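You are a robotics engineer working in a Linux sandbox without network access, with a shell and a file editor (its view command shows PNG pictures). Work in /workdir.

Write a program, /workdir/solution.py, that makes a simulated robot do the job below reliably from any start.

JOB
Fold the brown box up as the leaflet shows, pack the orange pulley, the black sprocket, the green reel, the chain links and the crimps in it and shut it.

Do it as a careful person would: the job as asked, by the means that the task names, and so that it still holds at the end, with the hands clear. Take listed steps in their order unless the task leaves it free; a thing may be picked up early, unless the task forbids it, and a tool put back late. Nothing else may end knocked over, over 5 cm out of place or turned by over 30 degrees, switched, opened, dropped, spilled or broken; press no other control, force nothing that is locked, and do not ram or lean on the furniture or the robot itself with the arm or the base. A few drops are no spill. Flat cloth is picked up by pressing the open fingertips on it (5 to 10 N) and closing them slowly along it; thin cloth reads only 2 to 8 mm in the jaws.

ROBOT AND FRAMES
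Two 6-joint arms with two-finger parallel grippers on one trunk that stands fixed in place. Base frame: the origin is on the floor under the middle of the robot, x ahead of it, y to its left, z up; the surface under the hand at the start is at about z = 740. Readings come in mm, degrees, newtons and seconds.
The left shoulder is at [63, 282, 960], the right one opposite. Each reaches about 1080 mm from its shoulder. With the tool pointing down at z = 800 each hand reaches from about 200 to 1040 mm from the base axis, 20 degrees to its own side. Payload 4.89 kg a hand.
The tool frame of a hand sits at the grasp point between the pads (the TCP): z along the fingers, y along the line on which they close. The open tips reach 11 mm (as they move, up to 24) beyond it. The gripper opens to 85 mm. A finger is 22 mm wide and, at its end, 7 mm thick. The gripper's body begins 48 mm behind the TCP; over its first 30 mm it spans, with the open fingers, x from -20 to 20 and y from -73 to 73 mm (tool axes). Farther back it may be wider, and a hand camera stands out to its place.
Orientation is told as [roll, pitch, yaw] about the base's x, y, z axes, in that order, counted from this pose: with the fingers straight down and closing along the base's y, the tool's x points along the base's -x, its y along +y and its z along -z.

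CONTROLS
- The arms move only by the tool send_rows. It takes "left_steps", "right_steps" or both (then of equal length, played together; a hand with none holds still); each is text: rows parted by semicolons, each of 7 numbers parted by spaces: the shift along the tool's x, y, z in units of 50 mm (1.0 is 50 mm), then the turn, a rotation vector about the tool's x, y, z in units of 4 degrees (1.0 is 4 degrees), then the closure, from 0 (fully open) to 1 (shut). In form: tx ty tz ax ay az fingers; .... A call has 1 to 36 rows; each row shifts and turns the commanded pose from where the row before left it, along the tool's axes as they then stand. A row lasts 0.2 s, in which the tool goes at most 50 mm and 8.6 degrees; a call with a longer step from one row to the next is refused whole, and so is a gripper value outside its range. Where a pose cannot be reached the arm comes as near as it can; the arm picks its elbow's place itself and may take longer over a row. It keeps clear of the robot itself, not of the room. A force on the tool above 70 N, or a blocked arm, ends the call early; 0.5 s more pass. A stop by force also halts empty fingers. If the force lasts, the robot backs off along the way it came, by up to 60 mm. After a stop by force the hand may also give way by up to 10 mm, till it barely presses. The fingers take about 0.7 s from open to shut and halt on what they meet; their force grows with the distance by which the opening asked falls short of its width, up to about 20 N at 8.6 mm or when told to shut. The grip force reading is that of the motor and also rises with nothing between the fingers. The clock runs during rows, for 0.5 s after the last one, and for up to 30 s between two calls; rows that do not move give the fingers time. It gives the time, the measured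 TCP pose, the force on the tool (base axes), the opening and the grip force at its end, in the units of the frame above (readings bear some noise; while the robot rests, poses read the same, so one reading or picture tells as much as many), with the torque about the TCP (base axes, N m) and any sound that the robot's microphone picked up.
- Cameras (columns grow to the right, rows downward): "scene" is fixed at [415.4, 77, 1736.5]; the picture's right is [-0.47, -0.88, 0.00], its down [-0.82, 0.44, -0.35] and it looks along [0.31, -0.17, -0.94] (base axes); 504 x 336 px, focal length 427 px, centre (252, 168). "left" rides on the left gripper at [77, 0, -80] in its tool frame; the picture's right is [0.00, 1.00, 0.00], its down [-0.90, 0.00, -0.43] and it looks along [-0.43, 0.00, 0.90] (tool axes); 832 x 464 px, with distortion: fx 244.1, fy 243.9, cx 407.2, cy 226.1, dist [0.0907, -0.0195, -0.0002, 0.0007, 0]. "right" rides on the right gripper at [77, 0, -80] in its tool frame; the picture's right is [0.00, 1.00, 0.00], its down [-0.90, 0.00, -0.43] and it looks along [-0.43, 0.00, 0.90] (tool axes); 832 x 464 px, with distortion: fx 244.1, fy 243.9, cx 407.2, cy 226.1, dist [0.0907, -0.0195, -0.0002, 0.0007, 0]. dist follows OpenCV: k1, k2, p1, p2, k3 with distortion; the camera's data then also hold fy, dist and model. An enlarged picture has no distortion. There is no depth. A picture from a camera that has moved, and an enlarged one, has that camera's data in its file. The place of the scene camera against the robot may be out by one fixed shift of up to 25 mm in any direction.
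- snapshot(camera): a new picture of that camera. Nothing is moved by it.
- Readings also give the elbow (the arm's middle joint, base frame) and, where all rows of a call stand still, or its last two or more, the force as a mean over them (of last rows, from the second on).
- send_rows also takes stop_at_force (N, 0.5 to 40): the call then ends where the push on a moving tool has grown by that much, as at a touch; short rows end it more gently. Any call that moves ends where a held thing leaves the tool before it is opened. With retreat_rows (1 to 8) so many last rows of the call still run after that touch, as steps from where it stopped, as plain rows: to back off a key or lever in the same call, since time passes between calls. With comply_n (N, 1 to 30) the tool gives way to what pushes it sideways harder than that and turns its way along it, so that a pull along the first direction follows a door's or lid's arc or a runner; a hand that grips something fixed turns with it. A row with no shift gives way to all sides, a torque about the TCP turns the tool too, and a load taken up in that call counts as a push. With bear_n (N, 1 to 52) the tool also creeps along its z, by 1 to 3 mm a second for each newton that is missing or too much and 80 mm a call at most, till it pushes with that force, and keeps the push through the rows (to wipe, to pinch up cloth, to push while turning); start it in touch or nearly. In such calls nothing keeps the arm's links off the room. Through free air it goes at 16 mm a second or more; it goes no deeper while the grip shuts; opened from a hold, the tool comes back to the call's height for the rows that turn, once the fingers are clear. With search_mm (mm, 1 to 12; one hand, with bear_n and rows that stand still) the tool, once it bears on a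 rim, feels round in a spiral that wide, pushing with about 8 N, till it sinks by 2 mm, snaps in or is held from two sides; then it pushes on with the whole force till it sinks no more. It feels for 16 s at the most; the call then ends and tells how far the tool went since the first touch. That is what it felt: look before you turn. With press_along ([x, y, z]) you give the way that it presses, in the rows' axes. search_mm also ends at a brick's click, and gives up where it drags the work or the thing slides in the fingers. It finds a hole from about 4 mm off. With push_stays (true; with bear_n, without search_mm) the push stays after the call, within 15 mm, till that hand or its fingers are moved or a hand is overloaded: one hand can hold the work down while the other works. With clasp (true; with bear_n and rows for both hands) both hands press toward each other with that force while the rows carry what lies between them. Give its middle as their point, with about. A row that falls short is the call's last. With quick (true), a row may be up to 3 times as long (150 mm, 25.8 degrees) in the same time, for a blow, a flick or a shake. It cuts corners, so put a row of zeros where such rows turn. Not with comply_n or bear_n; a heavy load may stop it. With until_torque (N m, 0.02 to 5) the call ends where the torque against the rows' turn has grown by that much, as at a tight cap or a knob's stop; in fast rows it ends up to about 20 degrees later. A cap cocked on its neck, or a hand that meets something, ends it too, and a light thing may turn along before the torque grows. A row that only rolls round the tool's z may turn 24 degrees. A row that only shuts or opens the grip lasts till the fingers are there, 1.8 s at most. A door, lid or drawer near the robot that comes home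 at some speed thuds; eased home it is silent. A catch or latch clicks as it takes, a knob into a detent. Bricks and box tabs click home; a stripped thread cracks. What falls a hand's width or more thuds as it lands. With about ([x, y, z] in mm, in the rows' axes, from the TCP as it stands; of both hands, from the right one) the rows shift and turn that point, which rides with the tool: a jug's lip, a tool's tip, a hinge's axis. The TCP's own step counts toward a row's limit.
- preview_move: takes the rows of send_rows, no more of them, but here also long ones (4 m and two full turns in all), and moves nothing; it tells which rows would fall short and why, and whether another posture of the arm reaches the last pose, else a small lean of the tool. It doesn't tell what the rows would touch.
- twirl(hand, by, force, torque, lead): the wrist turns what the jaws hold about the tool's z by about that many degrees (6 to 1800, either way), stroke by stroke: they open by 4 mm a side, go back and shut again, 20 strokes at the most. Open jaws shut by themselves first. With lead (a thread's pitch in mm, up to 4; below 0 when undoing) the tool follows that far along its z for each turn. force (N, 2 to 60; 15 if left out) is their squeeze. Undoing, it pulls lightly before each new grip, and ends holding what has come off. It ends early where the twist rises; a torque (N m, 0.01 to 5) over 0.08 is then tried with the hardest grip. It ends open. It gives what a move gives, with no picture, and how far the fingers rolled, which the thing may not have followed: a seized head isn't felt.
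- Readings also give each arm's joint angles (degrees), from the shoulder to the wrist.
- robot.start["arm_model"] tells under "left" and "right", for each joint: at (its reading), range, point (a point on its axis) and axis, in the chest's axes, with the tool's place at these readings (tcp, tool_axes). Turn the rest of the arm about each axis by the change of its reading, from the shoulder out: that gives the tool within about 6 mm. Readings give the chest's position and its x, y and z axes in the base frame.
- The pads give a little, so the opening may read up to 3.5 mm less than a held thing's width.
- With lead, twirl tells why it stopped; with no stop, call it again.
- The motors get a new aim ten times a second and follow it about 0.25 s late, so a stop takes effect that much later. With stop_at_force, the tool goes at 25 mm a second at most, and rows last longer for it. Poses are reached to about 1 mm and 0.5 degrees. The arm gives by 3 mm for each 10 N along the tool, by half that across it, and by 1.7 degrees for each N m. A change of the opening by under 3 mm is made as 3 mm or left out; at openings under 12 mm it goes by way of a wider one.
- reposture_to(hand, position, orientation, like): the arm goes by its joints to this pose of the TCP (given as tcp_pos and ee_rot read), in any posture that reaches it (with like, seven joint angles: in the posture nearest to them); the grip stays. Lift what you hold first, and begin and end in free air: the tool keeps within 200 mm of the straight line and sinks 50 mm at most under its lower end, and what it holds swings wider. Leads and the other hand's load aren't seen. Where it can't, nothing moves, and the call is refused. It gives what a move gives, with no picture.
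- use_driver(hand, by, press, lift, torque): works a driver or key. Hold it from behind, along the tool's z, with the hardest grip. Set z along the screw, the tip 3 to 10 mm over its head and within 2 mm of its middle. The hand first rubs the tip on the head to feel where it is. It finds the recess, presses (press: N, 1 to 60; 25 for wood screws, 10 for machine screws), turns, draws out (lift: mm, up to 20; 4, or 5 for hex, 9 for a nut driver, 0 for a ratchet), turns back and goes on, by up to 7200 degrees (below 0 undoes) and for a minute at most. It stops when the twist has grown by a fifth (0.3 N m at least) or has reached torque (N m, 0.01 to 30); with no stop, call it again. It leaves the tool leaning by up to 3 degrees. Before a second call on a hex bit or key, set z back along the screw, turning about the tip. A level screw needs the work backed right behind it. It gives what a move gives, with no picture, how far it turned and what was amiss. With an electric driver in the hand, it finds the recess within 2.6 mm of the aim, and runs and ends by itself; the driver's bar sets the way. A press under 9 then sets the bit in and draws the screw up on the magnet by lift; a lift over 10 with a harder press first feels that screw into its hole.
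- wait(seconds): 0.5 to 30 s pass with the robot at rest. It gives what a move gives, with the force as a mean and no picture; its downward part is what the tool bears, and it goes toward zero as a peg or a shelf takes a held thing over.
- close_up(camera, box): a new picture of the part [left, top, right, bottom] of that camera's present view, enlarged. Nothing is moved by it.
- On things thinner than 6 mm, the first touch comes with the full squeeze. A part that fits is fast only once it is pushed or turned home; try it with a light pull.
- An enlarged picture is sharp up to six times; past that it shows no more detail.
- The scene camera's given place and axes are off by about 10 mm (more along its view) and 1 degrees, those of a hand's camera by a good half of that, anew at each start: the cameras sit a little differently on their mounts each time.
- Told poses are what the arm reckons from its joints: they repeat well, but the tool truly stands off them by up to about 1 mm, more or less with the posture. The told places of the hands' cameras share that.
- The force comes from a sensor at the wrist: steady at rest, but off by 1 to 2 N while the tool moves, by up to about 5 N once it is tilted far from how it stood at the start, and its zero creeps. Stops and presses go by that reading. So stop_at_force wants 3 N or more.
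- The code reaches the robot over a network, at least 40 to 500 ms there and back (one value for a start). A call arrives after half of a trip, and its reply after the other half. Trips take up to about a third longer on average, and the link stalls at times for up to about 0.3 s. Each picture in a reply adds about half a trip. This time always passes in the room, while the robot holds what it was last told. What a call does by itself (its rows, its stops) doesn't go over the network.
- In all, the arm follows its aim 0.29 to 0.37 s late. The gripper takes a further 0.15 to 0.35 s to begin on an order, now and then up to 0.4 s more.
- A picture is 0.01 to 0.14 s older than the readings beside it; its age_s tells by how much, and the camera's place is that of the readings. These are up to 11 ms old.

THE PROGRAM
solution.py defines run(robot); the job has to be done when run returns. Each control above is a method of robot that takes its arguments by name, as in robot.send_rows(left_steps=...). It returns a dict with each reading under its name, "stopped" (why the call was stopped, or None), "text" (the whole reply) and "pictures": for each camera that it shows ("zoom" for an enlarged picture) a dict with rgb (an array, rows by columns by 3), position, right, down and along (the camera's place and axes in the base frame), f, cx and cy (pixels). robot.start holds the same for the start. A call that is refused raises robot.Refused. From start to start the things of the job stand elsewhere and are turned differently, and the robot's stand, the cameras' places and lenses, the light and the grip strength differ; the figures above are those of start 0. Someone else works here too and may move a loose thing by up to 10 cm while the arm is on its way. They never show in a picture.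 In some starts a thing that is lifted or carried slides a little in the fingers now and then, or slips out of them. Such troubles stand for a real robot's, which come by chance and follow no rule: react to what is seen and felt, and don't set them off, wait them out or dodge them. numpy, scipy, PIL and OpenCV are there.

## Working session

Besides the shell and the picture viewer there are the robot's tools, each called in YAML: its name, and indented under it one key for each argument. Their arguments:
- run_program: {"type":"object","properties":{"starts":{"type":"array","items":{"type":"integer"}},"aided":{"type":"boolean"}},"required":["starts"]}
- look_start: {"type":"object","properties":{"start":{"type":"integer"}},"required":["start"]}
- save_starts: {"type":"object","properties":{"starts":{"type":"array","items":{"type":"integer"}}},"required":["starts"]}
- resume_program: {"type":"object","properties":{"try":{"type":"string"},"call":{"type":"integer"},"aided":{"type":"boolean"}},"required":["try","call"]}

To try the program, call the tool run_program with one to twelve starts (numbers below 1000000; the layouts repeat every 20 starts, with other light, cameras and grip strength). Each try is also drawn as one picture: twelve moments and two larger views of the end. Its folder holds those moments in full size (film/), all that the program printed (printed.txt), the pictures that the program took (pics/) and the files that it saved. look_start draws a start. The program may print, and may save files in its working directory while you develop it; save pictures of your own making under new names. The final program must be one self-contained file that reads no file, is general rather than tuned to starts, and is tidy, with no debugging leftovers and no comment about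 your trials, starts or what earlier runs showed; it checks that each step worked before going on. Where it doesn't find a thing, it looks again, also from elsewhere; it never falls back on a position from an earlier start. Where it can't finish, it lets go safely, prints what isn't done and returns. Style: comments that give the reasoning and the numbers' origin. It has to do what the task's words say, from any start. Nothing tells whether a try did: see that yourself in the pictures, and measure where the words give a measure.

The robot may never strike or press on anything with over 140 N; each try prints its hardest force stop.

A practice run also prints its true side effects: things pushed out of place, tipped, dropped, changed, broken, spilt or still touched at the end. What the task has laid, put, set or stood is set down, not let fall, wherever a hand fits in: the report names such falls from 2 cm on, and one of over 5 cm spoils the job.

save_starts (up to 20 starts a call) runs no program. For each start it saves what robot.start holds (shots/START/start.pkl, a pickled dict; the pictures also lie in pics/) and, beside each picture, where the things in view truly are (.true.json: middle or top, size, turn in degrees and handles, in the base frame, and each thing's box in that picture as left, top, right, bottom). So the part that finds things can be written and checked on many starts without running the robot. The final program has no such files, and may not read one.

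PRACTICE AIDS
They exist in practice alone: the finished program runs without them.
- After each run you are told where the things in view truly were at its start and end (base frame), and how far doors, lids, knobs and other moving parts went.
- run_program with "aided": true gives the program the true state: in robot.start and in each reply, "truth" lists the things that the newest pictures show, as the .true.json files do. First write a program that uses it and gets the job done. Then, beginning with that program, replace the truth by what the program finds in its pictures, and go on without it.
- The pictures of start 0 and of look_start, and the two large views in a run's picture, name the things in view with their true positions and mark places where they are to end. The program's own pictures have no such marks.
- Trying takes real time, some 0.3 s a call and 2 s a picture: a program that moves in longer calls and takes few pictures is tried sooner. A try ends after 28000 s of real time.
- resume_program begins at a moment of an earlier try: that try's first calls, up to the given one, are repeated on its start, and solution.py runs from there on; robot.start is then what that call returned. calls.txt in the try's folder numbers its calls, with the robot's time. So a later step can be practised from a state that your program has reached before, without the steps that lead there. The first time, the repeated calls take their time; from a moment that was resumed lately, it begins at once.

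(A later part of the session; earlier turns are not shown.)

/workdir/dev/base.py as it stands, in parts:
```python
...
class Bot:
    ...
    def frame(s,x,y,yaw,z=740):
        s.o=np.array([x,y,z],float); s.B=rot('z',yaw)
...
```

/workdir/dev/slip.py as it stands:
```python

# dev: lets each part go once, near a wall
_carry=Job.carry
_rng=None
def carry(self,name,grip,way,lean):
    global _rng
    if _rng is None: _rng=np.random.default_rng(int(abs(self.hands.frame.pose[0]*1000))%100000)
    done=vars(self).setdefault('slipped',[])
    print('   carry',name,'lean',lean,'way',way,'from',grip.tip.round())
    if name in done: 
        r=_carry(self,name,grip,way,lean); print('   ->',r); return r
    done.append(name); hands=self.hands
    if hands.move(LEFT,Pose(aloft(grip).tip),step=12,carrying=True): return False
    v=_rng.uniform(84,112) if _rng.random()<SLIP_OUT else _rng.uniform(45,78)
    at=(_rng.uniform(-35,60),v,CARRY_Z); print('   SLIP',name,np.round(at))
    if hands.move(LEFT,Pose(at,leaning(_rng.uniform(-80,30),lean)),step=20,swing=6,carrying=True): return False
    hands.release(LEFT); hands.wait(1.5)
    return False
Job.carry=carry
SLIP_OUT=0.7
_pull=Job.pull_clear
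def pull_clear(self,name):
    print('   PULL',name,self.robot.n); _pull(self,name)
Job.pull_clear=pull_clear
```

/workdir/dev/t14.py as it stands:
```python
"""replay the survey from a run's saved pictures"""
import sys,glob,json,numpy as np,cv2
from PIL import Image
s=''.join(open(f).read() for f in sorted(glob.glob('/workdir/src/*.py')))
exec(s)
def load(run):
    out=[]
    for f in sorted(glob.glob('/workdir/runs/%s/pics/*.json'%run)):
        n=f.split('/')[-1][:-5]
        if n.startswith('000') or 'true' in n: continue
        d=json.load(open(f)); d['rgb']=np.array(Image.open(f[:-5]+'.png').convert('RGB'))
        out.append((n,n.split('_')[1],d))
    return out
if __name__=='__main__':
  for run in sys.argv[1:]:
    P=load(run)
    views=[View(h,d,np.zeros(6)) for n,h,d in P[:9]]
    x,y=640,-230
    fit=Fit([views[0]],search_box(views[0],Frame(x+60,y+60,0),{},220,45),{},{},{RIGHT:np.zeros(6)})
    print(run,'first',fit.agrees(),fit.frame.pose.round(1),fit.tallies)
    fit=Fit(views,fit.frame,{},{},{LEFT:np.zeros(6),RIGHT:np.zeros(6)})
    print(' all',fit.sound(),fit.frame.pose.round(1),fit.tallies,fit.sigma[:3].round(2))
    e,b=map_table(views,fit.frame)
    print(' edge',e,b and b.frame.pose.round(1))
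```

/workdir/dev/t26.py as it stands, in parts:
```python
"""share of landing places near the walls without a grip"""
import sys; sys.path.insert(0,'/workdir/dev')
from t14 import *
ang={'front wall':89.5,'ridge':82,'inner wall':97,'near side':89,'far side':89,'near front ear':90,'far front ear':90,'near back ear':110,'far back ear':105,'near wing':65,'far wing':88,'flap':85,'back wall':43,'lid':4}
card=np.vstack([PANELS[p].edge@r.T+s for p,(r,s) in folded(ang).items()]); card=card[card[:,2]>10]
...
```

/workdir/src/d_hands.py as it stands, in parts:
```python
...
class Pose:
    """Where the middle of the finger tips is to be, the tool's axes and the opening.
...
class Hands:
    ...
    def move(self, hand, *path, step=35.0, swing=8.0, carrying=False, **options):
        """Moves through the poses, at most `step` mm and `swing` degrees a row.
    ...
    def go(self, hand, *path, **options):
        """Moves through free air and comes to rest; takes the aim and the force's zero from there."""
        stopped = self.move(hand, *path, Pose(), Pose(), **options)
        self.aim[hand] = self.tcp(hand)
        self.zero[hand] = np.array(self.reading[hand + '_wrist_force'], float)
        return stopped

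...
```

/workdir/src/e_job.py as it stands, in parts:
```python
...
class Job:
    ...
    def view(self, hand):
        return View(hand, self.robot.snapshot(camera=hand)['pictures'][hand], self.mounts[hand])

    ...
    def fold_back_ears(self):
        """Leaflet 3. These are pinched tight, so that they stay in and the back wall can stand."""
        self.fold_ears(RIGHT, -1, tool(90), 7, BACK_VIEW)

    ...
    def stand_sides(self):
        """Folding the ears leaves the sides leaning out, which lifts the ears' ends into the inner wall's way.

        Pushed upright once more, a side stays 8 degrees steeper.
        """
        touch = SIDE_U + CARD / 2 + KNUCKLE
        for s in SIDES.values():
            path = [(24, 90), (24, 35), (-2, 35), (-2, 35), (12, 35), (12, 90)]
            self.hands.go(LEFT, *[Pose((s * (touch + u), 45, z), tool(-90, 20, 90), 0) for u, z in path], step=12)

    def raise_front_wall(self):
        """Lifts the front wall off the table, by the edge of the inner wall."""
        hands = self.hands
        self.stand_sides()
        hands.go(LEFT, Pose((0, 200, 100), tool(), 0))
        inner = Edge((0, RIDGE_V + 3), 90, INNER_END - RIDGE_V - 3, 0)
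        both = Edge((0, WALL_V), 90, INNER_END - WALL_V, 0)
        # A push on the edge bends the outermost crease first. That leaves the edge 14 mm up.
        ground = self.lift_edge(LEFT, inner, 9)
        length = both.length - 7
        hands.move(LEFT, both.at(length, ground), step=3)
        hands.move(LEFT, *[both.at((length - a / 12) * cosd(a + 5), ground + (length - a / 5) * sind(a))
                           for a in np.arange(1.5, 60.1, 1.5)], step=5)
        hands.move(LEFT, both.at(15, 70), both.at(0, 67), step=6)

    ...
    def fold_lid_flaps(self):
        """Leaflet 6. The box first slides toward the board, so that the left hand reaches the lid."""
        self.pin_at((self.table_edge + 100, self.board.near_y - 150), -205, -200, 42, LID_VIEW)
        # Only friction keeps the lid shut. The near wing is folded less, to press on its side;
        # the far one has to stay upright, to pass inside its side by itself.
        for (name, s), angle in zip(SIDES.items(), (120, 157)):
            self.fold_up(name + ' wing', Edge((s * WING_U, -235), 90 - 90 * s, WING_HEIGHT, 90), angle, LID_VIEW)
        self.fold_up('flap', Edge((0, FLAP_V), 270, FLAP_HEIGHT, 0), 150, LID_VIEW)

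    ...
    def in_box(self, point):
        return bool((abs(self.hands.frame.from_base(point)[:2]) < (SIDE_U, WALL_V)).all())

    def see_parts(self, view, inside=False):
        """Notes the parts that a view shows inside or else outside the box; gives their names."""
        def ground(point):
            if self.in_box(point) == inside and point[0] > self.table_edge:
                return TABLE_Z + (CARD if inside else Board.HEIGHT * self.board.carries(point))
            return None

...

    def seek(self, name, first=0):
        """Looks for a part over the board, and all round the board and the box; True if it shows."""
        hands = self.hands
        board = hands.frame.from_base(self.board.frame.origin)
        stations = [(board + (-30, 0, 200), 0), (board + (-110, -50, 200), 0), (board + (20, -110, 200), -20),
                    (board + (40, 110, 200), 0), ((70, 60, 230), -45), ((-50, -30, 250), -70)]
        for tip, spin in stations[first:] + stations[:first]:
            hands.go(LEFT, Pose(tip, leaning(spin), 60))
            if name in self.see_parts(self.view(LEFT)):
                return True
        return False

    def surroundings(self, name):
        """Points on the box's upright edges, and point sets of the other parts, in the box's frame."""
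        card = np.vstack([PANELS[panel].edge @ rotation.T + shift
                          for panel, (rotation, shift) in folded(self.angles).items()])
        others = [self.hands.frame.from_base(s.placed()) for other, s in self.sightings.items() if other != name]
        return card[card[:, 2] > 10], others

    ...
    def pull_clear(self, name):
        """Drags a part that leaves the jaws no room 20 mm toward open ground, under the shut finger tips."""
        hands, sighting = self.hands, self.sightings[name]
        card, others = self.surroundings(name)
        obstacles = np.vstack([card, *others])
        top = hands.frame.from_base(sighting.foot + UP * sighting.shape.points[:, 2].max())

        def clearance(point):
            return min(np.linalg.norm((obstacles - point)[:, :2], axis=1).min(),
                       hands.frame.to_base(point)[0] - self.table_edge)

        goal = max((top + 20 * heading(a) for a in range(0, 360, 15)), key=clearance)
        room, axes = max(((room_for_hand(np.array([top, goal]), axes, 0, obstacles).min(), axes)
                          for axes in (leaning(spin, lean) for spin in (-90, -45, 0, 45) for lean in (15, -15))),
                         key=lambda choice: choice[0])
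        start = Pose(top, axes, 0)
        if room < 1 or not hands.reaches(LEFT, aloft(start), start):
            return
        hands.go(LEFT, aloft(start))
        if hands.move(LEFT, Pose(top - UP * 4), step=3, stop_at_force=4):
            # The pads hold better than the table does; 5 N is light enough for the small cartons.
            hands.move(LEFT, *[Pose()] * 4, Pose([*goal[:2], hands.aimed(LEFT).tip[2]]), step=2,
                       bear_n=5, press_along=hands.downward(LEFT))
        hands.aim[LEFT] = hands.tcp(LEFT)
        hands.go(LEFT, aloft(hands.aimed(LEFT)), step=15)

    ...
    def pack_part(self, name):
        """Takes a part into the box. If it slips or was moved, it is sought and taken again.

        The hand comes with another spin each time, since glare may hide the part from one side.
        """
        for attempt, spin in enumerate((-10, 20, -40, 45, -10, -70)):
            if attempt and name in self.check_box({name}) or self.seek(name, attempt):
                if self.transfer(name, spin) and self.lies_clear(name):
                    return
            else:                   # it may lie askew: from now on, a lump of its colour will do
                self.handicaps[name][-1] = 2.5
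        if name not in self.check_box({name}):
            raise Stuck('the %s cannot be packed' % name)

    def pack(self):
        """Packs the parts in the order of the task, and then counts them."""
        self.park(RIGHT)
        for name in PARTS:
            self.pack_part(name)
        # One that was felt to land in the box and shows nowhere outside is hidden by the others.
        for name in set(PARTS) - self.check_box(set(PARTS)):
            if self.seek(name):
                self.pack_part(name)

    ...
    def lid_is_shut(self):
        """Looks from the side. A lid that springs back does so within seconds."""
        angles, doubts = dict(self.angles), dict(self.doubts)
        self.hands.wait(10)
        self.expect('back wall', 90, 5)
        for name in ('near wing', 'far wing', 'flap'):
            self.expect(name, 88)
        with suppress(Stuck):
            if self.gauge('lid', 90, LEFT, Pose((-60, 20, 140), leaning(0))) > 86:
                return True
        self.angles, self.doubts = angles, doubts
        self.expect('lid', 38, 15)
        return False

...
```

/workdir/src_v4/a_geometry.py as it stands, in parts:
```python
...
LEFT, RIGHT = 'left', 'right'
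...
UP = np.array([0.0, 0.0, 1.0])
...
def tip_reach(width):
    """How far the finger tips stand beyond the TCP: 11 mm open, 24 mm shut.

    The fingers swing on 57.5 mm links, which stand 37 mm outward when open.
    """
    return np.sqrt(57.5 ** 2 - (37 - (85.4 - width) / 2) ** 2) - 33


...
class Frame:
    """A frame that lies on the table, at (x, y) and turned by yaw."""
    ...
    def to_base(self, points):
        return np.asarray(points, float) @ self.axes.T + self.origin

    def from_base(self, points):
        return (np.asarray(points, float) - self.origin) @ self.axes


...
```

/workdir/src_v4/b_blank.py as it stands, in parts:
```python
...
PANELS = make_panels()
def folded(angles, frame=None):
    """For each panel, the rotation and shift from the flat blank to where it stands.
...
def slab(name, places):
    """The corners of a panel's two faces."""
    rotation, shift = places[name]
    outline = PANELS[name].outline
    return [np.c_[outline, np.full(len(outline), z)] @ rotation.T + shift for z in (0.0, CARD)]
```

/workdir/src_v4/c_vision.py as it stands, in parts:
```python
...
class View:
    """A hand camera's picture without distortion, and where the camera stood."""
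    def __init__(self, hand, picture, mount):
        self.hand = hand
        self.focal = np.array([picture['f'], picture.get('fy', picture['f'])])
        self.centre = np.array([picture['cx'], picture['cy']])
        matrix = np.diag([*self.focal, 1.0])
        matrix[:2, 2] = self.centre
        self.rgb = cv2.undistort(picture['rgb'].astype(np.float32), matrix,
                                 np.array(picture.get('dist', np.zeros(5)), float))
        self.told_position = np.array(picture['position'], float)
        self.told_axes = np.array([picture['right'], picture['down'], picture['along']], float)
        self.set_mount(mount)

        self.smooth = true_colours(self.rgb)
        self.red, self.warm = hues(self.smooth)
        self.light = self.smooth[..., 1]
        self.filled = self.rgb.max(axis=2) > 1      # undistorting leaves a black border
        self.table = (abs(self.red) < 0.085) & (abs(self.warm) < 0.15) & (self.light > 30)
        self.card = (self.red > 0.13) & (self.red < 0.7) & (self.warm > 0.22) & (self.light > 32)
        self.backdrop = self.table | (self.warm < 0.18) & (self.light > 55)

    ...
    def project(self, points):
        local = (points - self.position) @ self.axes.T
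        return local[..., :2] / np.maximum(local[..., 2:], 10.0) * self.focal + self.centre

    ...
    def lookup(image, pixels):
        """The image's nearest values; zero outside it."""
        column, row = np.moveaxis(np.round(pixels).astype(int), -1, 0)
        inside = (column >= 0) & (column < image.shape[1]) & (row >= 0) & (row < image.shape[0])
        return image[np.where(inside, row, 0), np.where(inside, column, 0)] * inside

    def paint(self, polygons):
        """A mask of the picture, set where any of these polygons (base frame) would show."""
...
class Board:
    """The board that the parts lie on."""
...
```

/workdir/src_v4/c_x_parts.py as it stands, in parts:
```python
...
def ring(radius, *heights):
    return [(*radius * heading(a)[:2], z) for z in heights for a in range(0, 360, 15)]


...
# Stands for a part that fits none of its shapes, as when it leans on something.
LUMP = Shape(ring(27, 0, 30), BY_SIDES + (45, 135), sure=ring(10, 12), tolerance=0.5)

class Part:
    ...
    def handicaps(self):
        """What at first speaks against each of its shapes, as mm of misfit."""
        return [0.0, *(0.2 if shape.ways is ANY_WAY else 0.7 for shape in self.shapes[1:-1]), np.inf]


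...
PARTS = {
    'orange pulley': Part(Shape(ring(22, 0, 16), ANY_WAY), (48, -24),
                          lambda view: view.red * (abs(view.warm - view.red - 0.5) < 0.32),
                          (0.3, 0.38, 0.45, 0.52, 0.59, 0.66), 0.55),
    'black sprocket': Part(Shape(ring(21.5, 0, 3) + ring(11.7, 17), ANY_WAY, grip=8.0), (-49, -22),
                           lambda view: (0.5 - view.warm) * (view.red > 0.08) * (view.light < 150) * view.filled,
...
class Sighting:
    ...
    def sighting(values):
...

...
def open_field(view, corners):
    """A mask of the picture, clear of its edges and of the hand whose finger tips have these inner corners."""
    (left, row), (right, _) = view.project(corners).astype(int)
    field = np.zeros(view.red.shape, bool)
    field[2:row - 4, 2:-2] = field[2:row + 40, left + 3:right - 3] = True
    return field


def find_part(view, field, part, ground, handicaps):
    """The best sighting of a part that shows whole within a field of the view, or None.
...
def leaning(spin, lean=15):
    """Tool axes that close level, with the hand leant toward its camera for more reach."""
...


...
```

View /workdir/pics/m.png

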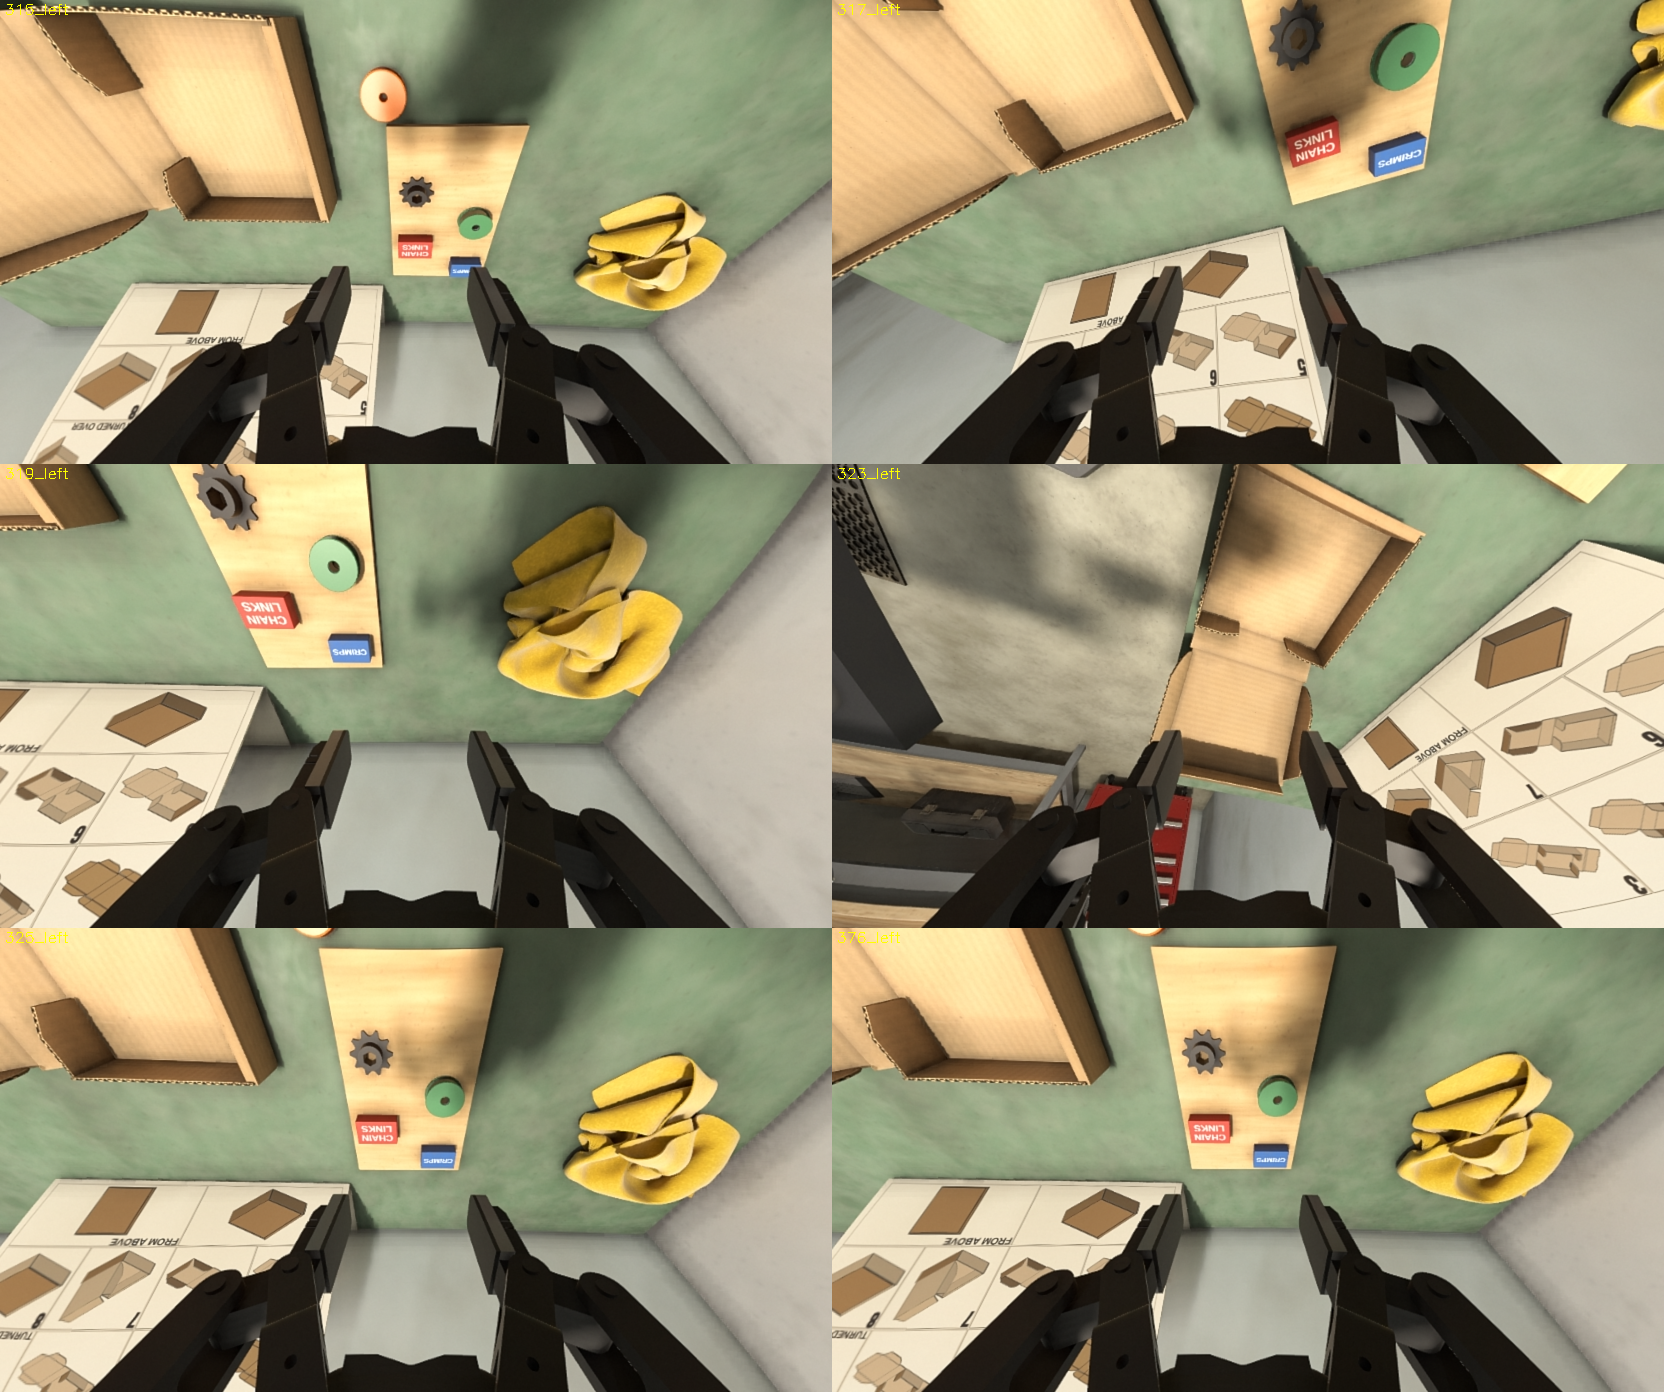

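```bash
cd /workdir && cat > dev/t27.py <<'EOF'
"""coverage of the search stations"""
import sys; sys.path.insert(0,'/workdir/dev')
from t14 import *
ang={'front wall':89.5,'ridge':82,'inner wall':97,'near side':89,'far side':89,'near front ear':90,'far front ear':90,'near back ear':110,'far back ear':105,'near wing':65,'far wing':88,'flap':85,'back wall':43,'lid':4}
F=Frame(632,-100,0); board=F.from_base([750,128,740])
C=np.array([[0,1,0],[-.9,0,-.43],[-.43,0,.9]]); C/=np.linalg.norm(C,axis=1)[:,None]
def cam(tip,axes,w=60):
    tcp=F.to_base(tip)-axes[:,2]*tip_reach(w); A=C@axes.T
    return View(LEFT,dict(f=244,cx=407,cy=226,rgb=np.full((464,832,3),100,np.uint8),position=tcp+axes@[77,0,-80],right=A[0],down=A[1],along=A[2]),np.zeros(6))
places={k:(F.axes@r,F.to_base(s)) for k,(r,s) in folded(ang).items()}
xs=np.arange(540,960,10); ys=np.arange(-260,340,10); G=np.array([[(x,y,740) for y in ys] for x in xs],float)
R=np.array(ring(22,0,18))
def cover(tip,spin,lean=15):
    axes=leaning(spin,lean); v=cam(np.array(tip,float),axes)
    corners=[np.array(tip)+axes@(11,s*30,0) for s in(-1,1)]
    field=open_field(v,F.to_base(corners))
    hid=v.paint([f for n in PANELS for f in slab(n,places)])>0
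    P=G[:,:,None]+R; px=v.project(P)
    return v.lookup(field,px).all(-1)&(v.lookup(hid,px).mean(-1)<0.2)&(np.linalg.norm(G-v.position,axis=-1)<480)
if __name__=='__main__':
    st=eval(sys.argv[1]); ims=[]
    for spin in (-10,20,-40,45,-70):
        n=sum(cover(t,spin).astype(int) for t in st)
        im=np.array([(0,0,255),(0,200,255),(0,200,0),(0,140,0)],np.uint8)[np.minimum(n,3)]
        L=F.from_base(G); im[(abs(L[...,0])<110)&(L[...,1]<104)]=90
        im=cv2.resize(im[::-1,::-1],None,fx=6,fy=6,interpolation=0); cv2.putText(im,str(spin),(5,20),0,.6,(255,255,255),2); ims.append(np.pad(im,((4,4),(4,4),(0,0))))
    ims.append(ims[0]*0); cv2.imwrite('/workdir/pics/m.png',np.vstack([np.hstack(ims[:3]),np.hstack(ims[3:])]))
EOF
python3 dev/t27.py "[board+(-30,0,200),(-20,140,200),(100,130,200),board+(-130,90,200),board+(40,110,200),(190,0,220)]"
```

```text
(no output)
```

View /workdir/pics/m.png

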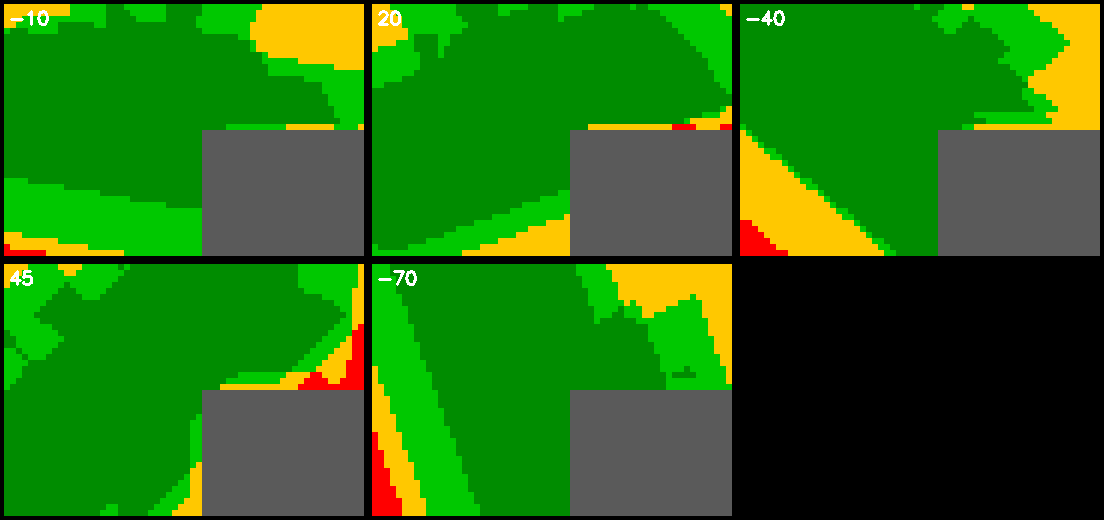

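```bash
cd /workdir && cat > dev/t28.py <<'EOF'
import sys; sys.path.insert(0,'/workdir/dev')
from t14 import *
P={n:d for n,h,d in load(sys.argv[1])}
ims=[]
for n in sys.argv[3:]:
    v=View(LEFT,P[n+'_left'],np.zeros(6)); part=PARTS[sys.argv[2].replace('_',' ')]; c=part.colour(v)
    im=v.rgb[:300,:,::-1].astype(np.uint8).copy(); m=np.zeros_like(im); m[(c>part.levels[0])[:300]]=(255,0,0); m[(c>part.core)[:300]]=(0,255,255)
    ims.append(np.hstack([im,m]))
cv2.imwrite('/workdir/pics/m.png',np.vstack(ims))
EOF
python3 dev/t28.py 081_start17 orange_pulley 315 376 334
```

```text
(no output)
```

View /workdir/pics/m.png

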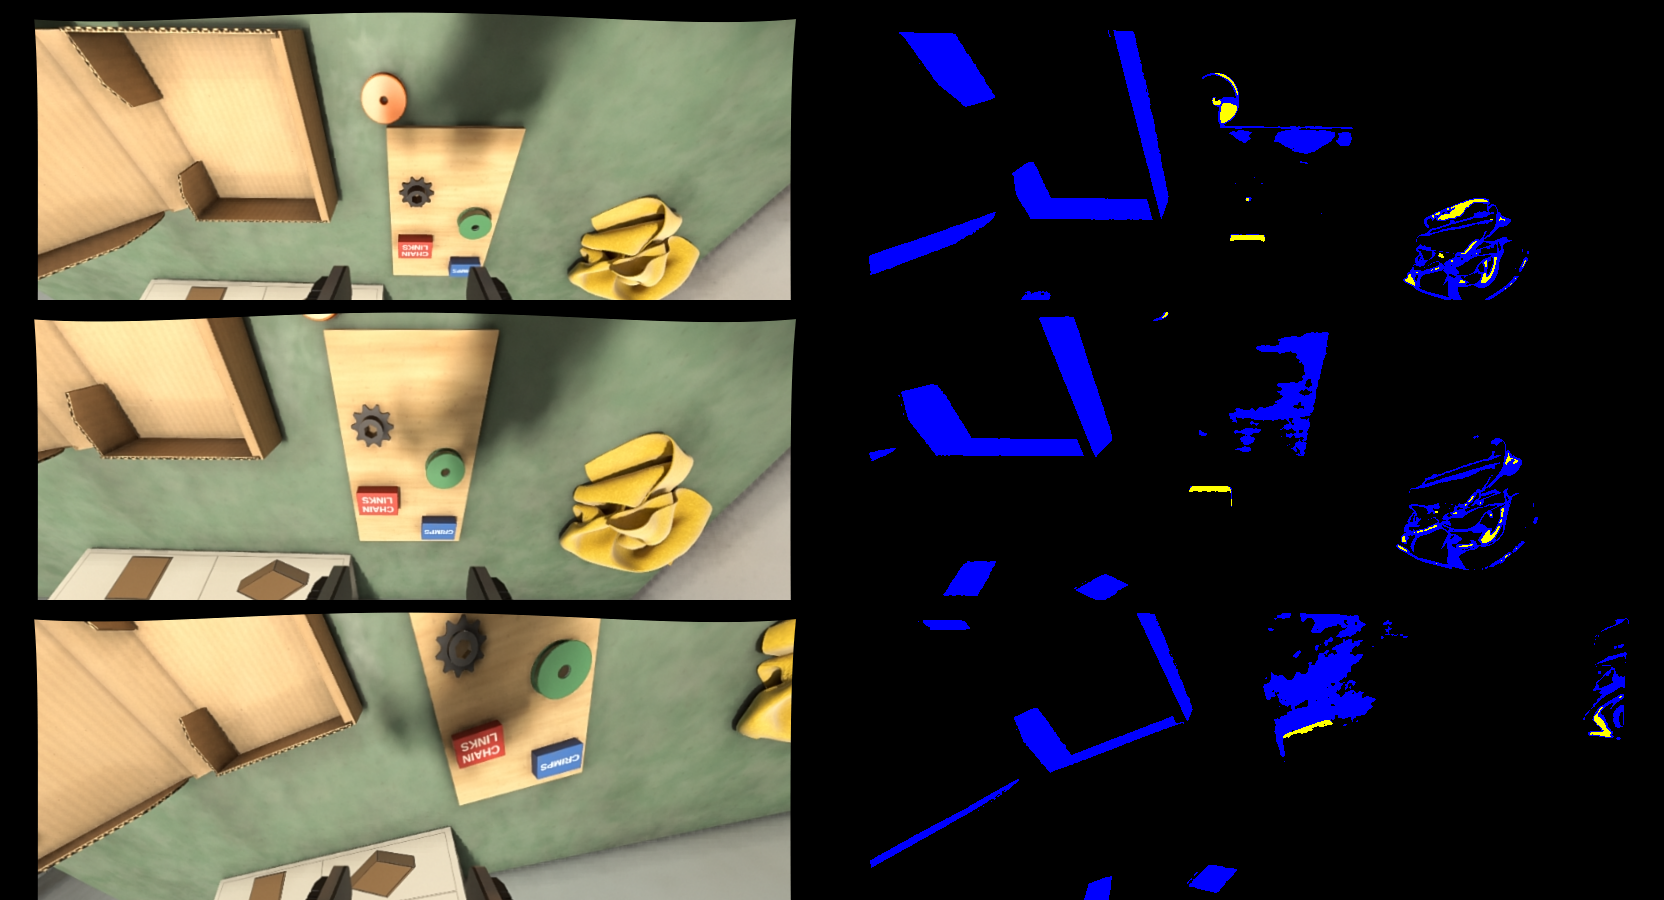

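```bash
cd /workdir && python3 - <<'EOF'
p='src/e_job.py'; s=open(p).read()
old=s[s.index("    def seek(self, name, first=0):"):s.index("    def surroundings(")]
s=s.replace(old,'''    def seek(self, name, spin):
        """Looks for a part over the board, and all round the board and the box; True if it shows.

        Whatever the spin, these views show nearly every place twice.
        """
        hands = self.hands
        board = hands.frame.from_base(self.board.frame.origin)
        for tip in (board + (-30, 0, 200), (-20, 140, 200), (100, 130, 200), board + (-130, 90, 200),
                    board + (40, 110, 200), (160, 0, 220)):
            hands.go(LEFT, Pose(tip, leaning(spin), 60))
            if name in self.see_parts(self.view(LEFT)):
                return True
        return False

''')
s=s.replace("self.seek(name, attempt)","self.seek(name, spin)").replace("if self.seek(name):","if self.seek(name, 0):")
s=s.replace('''            if self.in_box(point) == inside and point[0] > self.table_edge:
''','''            # Much farther to the left, the forearm would meet the room's wall.
            if self.in_box(point) == inside and point[0] > self.table_edge and point[1] < self.board.near_y + 320:
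''')
s=s.replace('''        if hands.move(LEFT, Pose(top - UP * 4), step=3, stop_at_force=4):
''','''        if hands.move(LEFT, Pose(hands.frame.from_base(sighting.foot + UP * 10)), step=3, stop_at_force=4):
''')
open(p,'w').write(s)
p='src/c_x_parts.py'; s=open(p).read()
s=s.replace("sure=ring(10, 12), tolerance=0.5)","sure=ring(14, 12), tolerance=0.5)")
open(p,'w').write(s)
EOF
cat > dev/t29.py <<'EOF'
"""false lumps in the packing views of runs"""
import sys; sys.path.insert(0,'/workdir/dev')
from t14 import *
from multiprocessing import Pool
np.set_printoptions(precision=0,suppress=True,linewidth=200)
C=np.array([[0,1,0],[-.9,0,-.43],[-.43,0,.9]]); C/=np.linalg.norm(C,axis=1)[:,None]
def one(run):
    P=[p for p in load(run) if p[1]==LEFT and int(p[0][:3])>280]; out=[]; n_true=0; n_proper=0
    for n,h,d in P:
        v=View(h,d,np.zeros(6)); T=v.axes.T@C; tcp=v.position-T@[77,0,-80]
        field=open_field(v,[tcp+T@(11,s*20,20) for s in(-1,1)])
        ground=lambda p:745. if p[0]>531 and p[1]<375 else None
        for name,part in PARTS.items():
            a=find_part(v,field,part,ground,part.handicaps())
            b=find_part(v,field,part,ground,[np.inf]*(len(part.shapes)-1)+[0])
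            n_proper+=bool(a)
            if b and a and np.linalg.norm(a.foot-b.foot)<20: n_true+=1
            elif b: out.append('%s %s %s%s'%(n[:3],name.split()[-1],b.foot[:2],' (proper at %s)'%a.foot[:2] if a else ''))
    return '%s views %d proper %d lump ok %d | %s'%(run,len(P),n_proper,n_true,'; '.join(out))
with Pool(4) as p:
    for r in p.imap(one,sys.argv[1:]): print(r,flush=True)
EOF
nproc; time python3 dev/t29.py 081_start17 080_start21{0,1,2,3,4,5,6,7,8,9}
```

```text
2
081_start17 views 30 proper 61 lump ok 61 | 315 pulley [731. 367.]; 346 reel [761. 170.]
080_start210 views 22 proper 46 lump ok 46 | 342 reel [ 642. -150.]; 363 reel [ 642. -150.]; 363 links [659. -84.]; 386 crimps [596. -76.]
080_start211 views 22 proper 46 lump ok 46 | 283 sprocket [712. 102.]; 345 reel [ 643. -136.]; 367 reel [ 644. -136.]; 390 links [663. -79.]; 390 crimps [604. -80.]
080_start212 views 29 proper 67 lump ok 67 | 393 links [666. -69.]; 416 crimps [609. -70.]
080_start213 views 33 proper 70 lump ok 68 | 318 pulley [683. 345.] (proper at [ 632. -124.]); 320 sprocket [ 673. -286.]; 328 pulley [ 632. -121.]; 362 sprocket [ 537. -124.]; 383 pulley [686. 340.] (proper at [ 632. -124.]); 385 reel [ 593. -146.]; 406 reel [ 594. -146.]; 406 links [611. -75.]; 429 crimps [555. -84.]
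080_start214 views 28 proper 68 lump ok 68 | 305 links [791. 184.]; 313 pulley [681. -21.]; 366 sprocket [567. 188.]; 384 links [668.  38.]; 407 links [661.  30.]; 407 crimps [604.  32.]
080_start215 views 23 proper 44 lump ok 44 | 325 pulley [690. 358.]; 333 pulley [733.  93.]; 343 reel [ 593. -136.]; 364 reel [ 592. -137.]; 364 links [614. -60.]; 383 pulley [ 678. -127.]; 389 crimps [555. -78.]
080_start216 views 27 proper 42 lump ok 35 | 290 pulley [565. 216.]; 344 pulley [573. -76.]; 378 links [559. -36.]; 401 reel [538. -96.]
080_start217 views 44 proper 141 lump ok 140 | 346 pulley [734. 323.] (proper at [ 688. -126.]); 383 crimps [690.  10.]; 387 crimps [693.  10.]; 391 crimps [692.   8.]; 396 crimps [692.  10.]; 400 crimps [692.   9.]; 404 crimps [693.  11.]; 406 crimps [709.  13.]; 410 crimps [694.   5.]; 415 crimps [693.  10.]; 419 crimps [692.   8.]; 423 crimps [692.  10.]; 430 crimps [693.   8.]; 434 crimps [693.  10.]
080_start218 views 29 proper 61 lump ok 60 | 298 sprocket [722. 115.]; 319 sprocket [679. 171.]; 323 sprocket [678. 175.]; 358 pulley [ 673. -114.]; 388 links [667. -61.]; 411 crimps [606. -85.]
080_start219 views 26 proper 62 lump ok 62 | 311 links [783.  75.]; 332 pulley [736. 343.]; 340 pulley [ 659. -125.]; 370 links [667. -75.]; 391 pulley [ 724. -142.]; 398 crimps [598. -75.]
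real	3m48.046s
user	6m48.420s
sys	0m1.310s
```

```bash
cd /workdir && cat > dev/t30.py <<'EOF'
import sys; sys.path.insert(0,'/workdir/dev')
from t14 import *
ims=[]
for run,n in (('081_start17','315'),('080_start213','318'),('080_start215','325'),('080_start217','346'),('080_start219','332')):
    f='/workdir/runs/%s/pics/%s_left'%(run,n); d=json.load(open(f+'.json')); d['rgb']=np.array(Image.open(f+'.png').convert('RGB'))
    v=View(LEFT,d,np.zeros(6)); part=PARTS['orange pulley']; c=part.colour(v)
    im=v.rgb[:300,:,::-1].astype(np.uint8).copy(); m=np.zeros_like(im)
    y=(v.warm-v.red>0.8)&(v.red<0.45)&(v.light>60)
    m[y[:300]]=(0,120,0); m[(c>part.levels[0])[:300]]=(255,0,0); m[(c>part.core)[:300]]=(0,255,255)
    ims.append(np.hstack([im,m]))
cv2.imwrite('/workdir/pics/m.png',np.vstack(ims))
EOF
python3 dev/t30.py
```

```text
(no output)
```

View /workdir/pics/m.png

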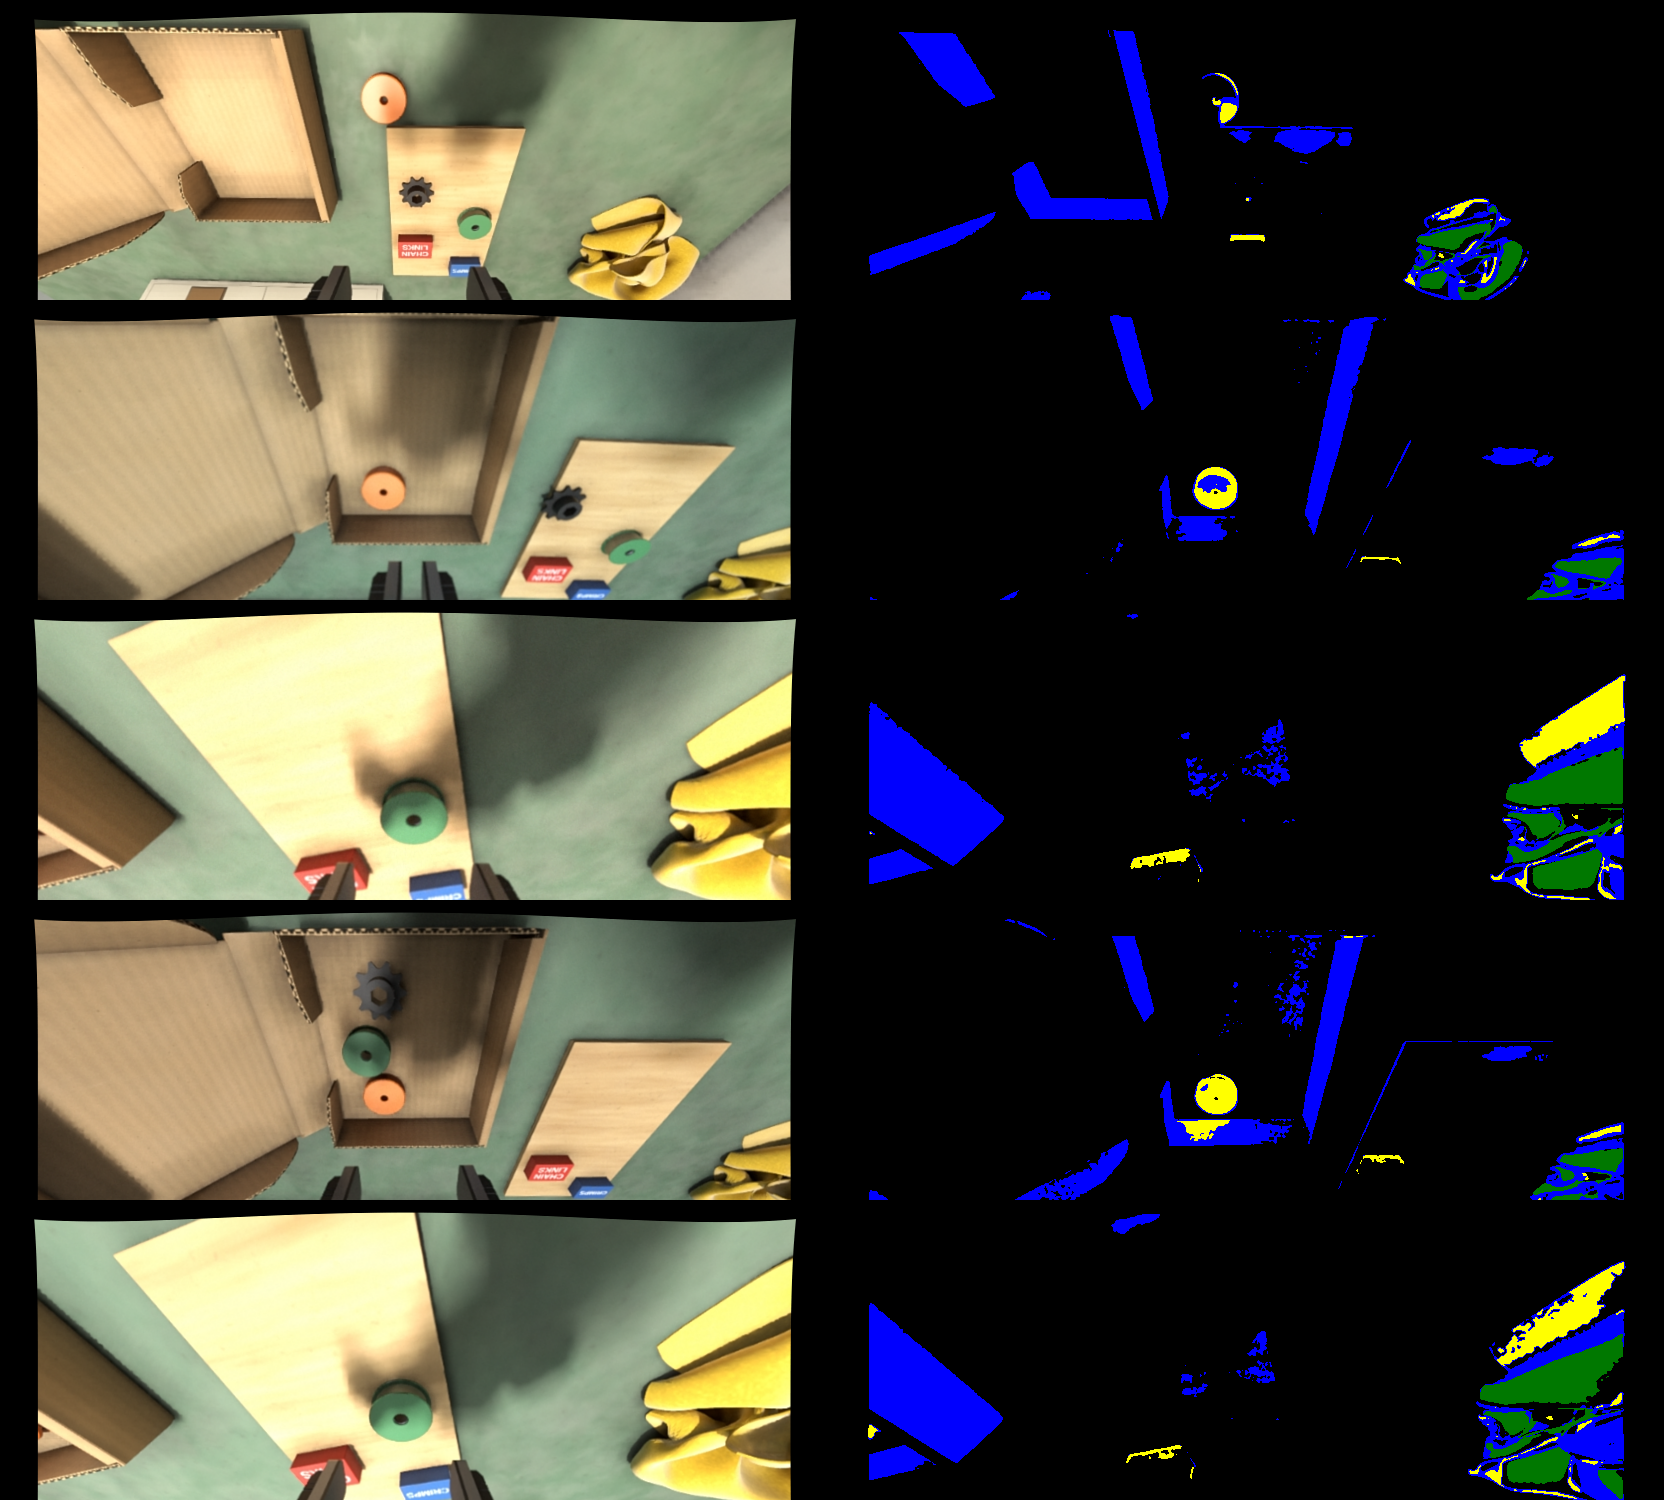

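```bash
cd /workdir && python3 - <<'EOF'
p='src/e_job.py'; s=open(p).read()
s=s.replace('''            # Much farther to the left, the forearm would meet the room's wall.
            if self.in_box(point) == inside and point[0] > self.table_edge and point[1] < self.board.near_y + 320:
''','''            # A part may be moved by 100 mm. Farther left lies the duster, which glare makes look orange.
            if (self.in_box(point) == inside and point[0] > self.table_edge
                    and point[1] < self.board.near_y + Board.SIZE[1] + 100):
''')
open(p,'w').write(s)
p='src/c_vision.py'; s=open(p).read()
s=s.replace('''        self.rgb = cv2.undistort(picture['rgb'].astype(np.float32), matrix,
                                 np.array(picture.get('dist', np.zeros(5)), float))
''','''        rgb, distortion = picture['rgb'].astype(np.float32), np.array(picture.get('dist', np.zeros(5)), float)
        self.rgb = cv2.undistort(rgb, matrix, distortion)
        self.filled = cv2.undistort(np.ones_like(rgb[..., 0]), matrix, distortion) > 0.5     # all but a black border
''')
s=s.replace('''        self.filled = self.rgb.max(axis=2) > 1      # undistorting leaves a black border
''','')
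open(p,'w').write(s)
p='src/c_x_parts.py'; s=open(p).read()
s=s.replace('''    field[2:row - 4, 2:-2] = field[2:row + 40, left + 3:right - 3] = True
    return field
''','''    field[2:row - 4, 2:-2] = field[2:row + 40, left + 3:right - 3] = True
    return field & (cv2.erode(view.filled.astype(np.uint8), np.ones((5, 5))) > 0)
''')
open(p,'w').write(s)
EOF
grep -n "\.rgb\|filled" src/*.py; python3 dev/build.py extra=dev/slip.py from=079_start17:pack,079_start5:pack,079_start206:pack,079_start1001:pack
```

```text
src/c_vision.py:43:        self.rgb = cv2.undistort(rgb, matrix, distortion)
src/c_vision.py:44:        self.filled = cv2.undistort(np.ones_like(rgb[..., 0]), matrix, distortion) > 0.5     # all but a black border
src/c_vision.py:49:        self.smooth = true_colours(self.rgb)
src/c_vision.py:106:                free = view.lookup(view.filled, rim)
src/c_x_parts.py:70:                           lambda view: (0.5 - view.warm) * (view.red > 0.08) * (view.light < 150) * view.filled,
src/c_x_parts.py:120:    return field & (cv2.erode(view.filled.astype(np.uint8), np.ones((5, 5))) > 0)
resume 079_start17 call 242
resume 079_start5 call 229
resume 079_start206 call 236
resume 079_start1001 call 239
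```

resume_program:
  try: "079_start17"
  call: 242
  aided: true

```text
start 17: the program ran to its end; ended at 1250 s after 263 calls; force stops 0; side effects: none; picture: runs/082_start17/film.png
truly, at the start (base frame, mm): brown box middle [713.0, -193.0, 741.0], turned 169.0 degrees; orange pulley middle [665.0, 170.0, 758.0], turned -90.0 degrees; brown box inside top [712.0, -195.0, 743.0], turned 169.0 degrees; black sprocket middle [705.0, 90.0, 758.0], turned -90.0 degrees; green reel middle [750.0, 170.0, 759.0], turned -90.0 degrees; chain links middle [795.0, 90.0, 759.0], turned -90.0 degrees; crimps middle [840.0, 170.0, 759.0], turned -90.0 degrees; brown box back wall middle [692.0, -297.0, 741.0], turned to -0.0 degrees (shut 90.0, open 0.0); brown box right back ear middle [582.0, -275.0, 741.0], turned to 0.0 degrees (shut 90.0, open 0.0); brown box right side middle [602.0, -171.0, 741.0], turned to 0.0 degrees (shut 90.0, open 0.0); duster middle [824.0, 429.0, 760.0], its own corners [[754.0, 343.0, 741.0], [852.0, 386.0, 741.0], [919.0, 548.0, 758.0], [801.0, 362.0, 798.0]], 27% lying open; brown box lid middle [673.0, -395.0, 741.0], turned to 0.0 degrees (shut 90.0, open 0.0); goods board middle [750.0, 130.0, 745.0], turned -90.0 degrees; brown box right lid wing middle [572.0, -379.0, 741.0], turned to 0.0 degrees (shut 90.0, open 0.0); brown box left back ear middle [803.0, -318.0, 741.0], turned to 0.0 degrees (shut 90.0, open 0.0); brown box left side middle [824.0, -214.0, 741.0], turned to 0.0 degrees (shut 90.0, open 0.0)
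truly, at the end (base frame, mm): brown box lid middle [633.0, -107.0, 786.0], turned to 91.9 degrees (shut 90.0, open 0.0); brown box wall top middle [632.0, -24.0, 790.0], turned to 80.4 degrees (shut 90.0, open 0.0); brown box right lid wing middle [548.0, -105.0, 768.0], turned to 87.8 degrees (shut 90.0, open 0.0); brown box right side middle [544.0, -103.0, 766.0], turned to 89.6 degrees (shut 90.0, open 0.0); brown box inner wall middle [632.0, -27.0, 767.0], turned to 98.6 degrees (shut 90.0, open 0.0); brown box lid flap middle [632.0, -31.0, 763.0], turned to 88.4 degrees (shut 90.0, open 0.0); brown box front wall middle [632.0, -20.0, 766.0], turned to 89.5 degrees (shut 90.0, open 0.0); brown box right back ear middle [571.0, -179.0, 766.0], turned to 93.1 degrees (shut 90.0, open 0.0); brown box back wall middle [633.0, -184.0, 766.0], turned to 90.5 degrees (shut 90.0, open 0.0); brown box left side middle [722.0, -101.0, 766.0], turned to 89.6 degrees (shut 90.0, open 0.0); goods board middle [750.0, 130.0, 745.0], turned -90.0 degrees; box leaflet middle [973.0, -178.0, 885.0], turned -92.0 degrees
truly, parts that move: brown box back wall turns from 90 (shut) to 0 (open) degrees: -0 at the start, -0 to 90.6 on the way, 90.5 at the end; brown box right back ear turns from 90 (shut) to 0 (open) degrees: 0 at the start, 0 to 93.3 on the way, 93.1 at the end; brown box right side turns from 90 (shut) to 0 (open) degrees: 0 at the start, 0 to 89.6 on the way, 89.6 at the end; brown box lid turns from 90 (shut) to 0 (open) degrees: 0 at the start, 0 to 91.9 on the way, 91.9 at the end; brown box right lid wing turns from 90 (shut) to 0 (open) degrees: 0 at the start, 0 to 87.8 on the way, 87.8 at the end; brown box left back ear turns from 90 (shut) to 0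 (open) degrees: 0 at the start, 0 to 94.8 on the way, 94.7 at the end; brown box left side turns from 90 (shut) to 0 (open) degrees: 0 at the start, 0 to 89.6 on the way, 89.6 at the end; brown box lid flap turns from 90 (shut) to 0 (open) degrees: 84.9 at the start, 84.9 to 104.3 on the way, 88.4 at the end
 -0.9 -0. ] 
    455 in pull(50,-25,3) e1.2 reel(-1,-38,3) e0.5 link(21,21,3) e1.1 y-1
    457 out
    459 out crim(15,129,0) e0.5 y-0
    462 out crim(15,128,0) e0.4 y1
    465 out crim(16,128,0) e0.5 y1
   carry crimps lean -15 way 0 from [ 16. 128.   5.]
  473 l (103, 0) [ 631.4 -102.     0.8] err [-0.4 -0.6 -0.2] 
   -> True
  480 l (154, 0) [ 631.2 -102.3    1. ] err [-0.6 -0.9 -0. ] 
    480 in pull(51,-25,3) e0.7 spro(-51,-23,3) e0.6 reel(-1,-39,3) e1.1 link(22,21,3) e1.5 y-2 crim(-42,30,3) e1.4 y-0
  482 l (154, 0) [ 631.5 -102.6    1.1] err [-0.4 -1.2 -0. ] 
    482 in pull(51,-26,3) e1.2 spro(-51,-23,3) e0.6 reel(-1,-39,3) e1.5 link(21,21,3) e1.0 y-2 crim(-42,30,3) e1.7 y0
== shut_lid call 482 t 1160
  484 l (159, 0) [ 631.5 -101.6    0.8] err [-0.4 -0.3 -0.2] 
  502 l (245, 0) [ 632.3 -103.3    0.5] err [-0.5 -1.1 -0. ] lid 88/92 nw 88/88 flap 88/88 bw 91/90
The box is folded, packed and shut.
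  505 end [ 632.3 -103.3    0.5] err [-0.4 -1.1 -0. ] 
calls 505 t 1249.5 cpu 69
```

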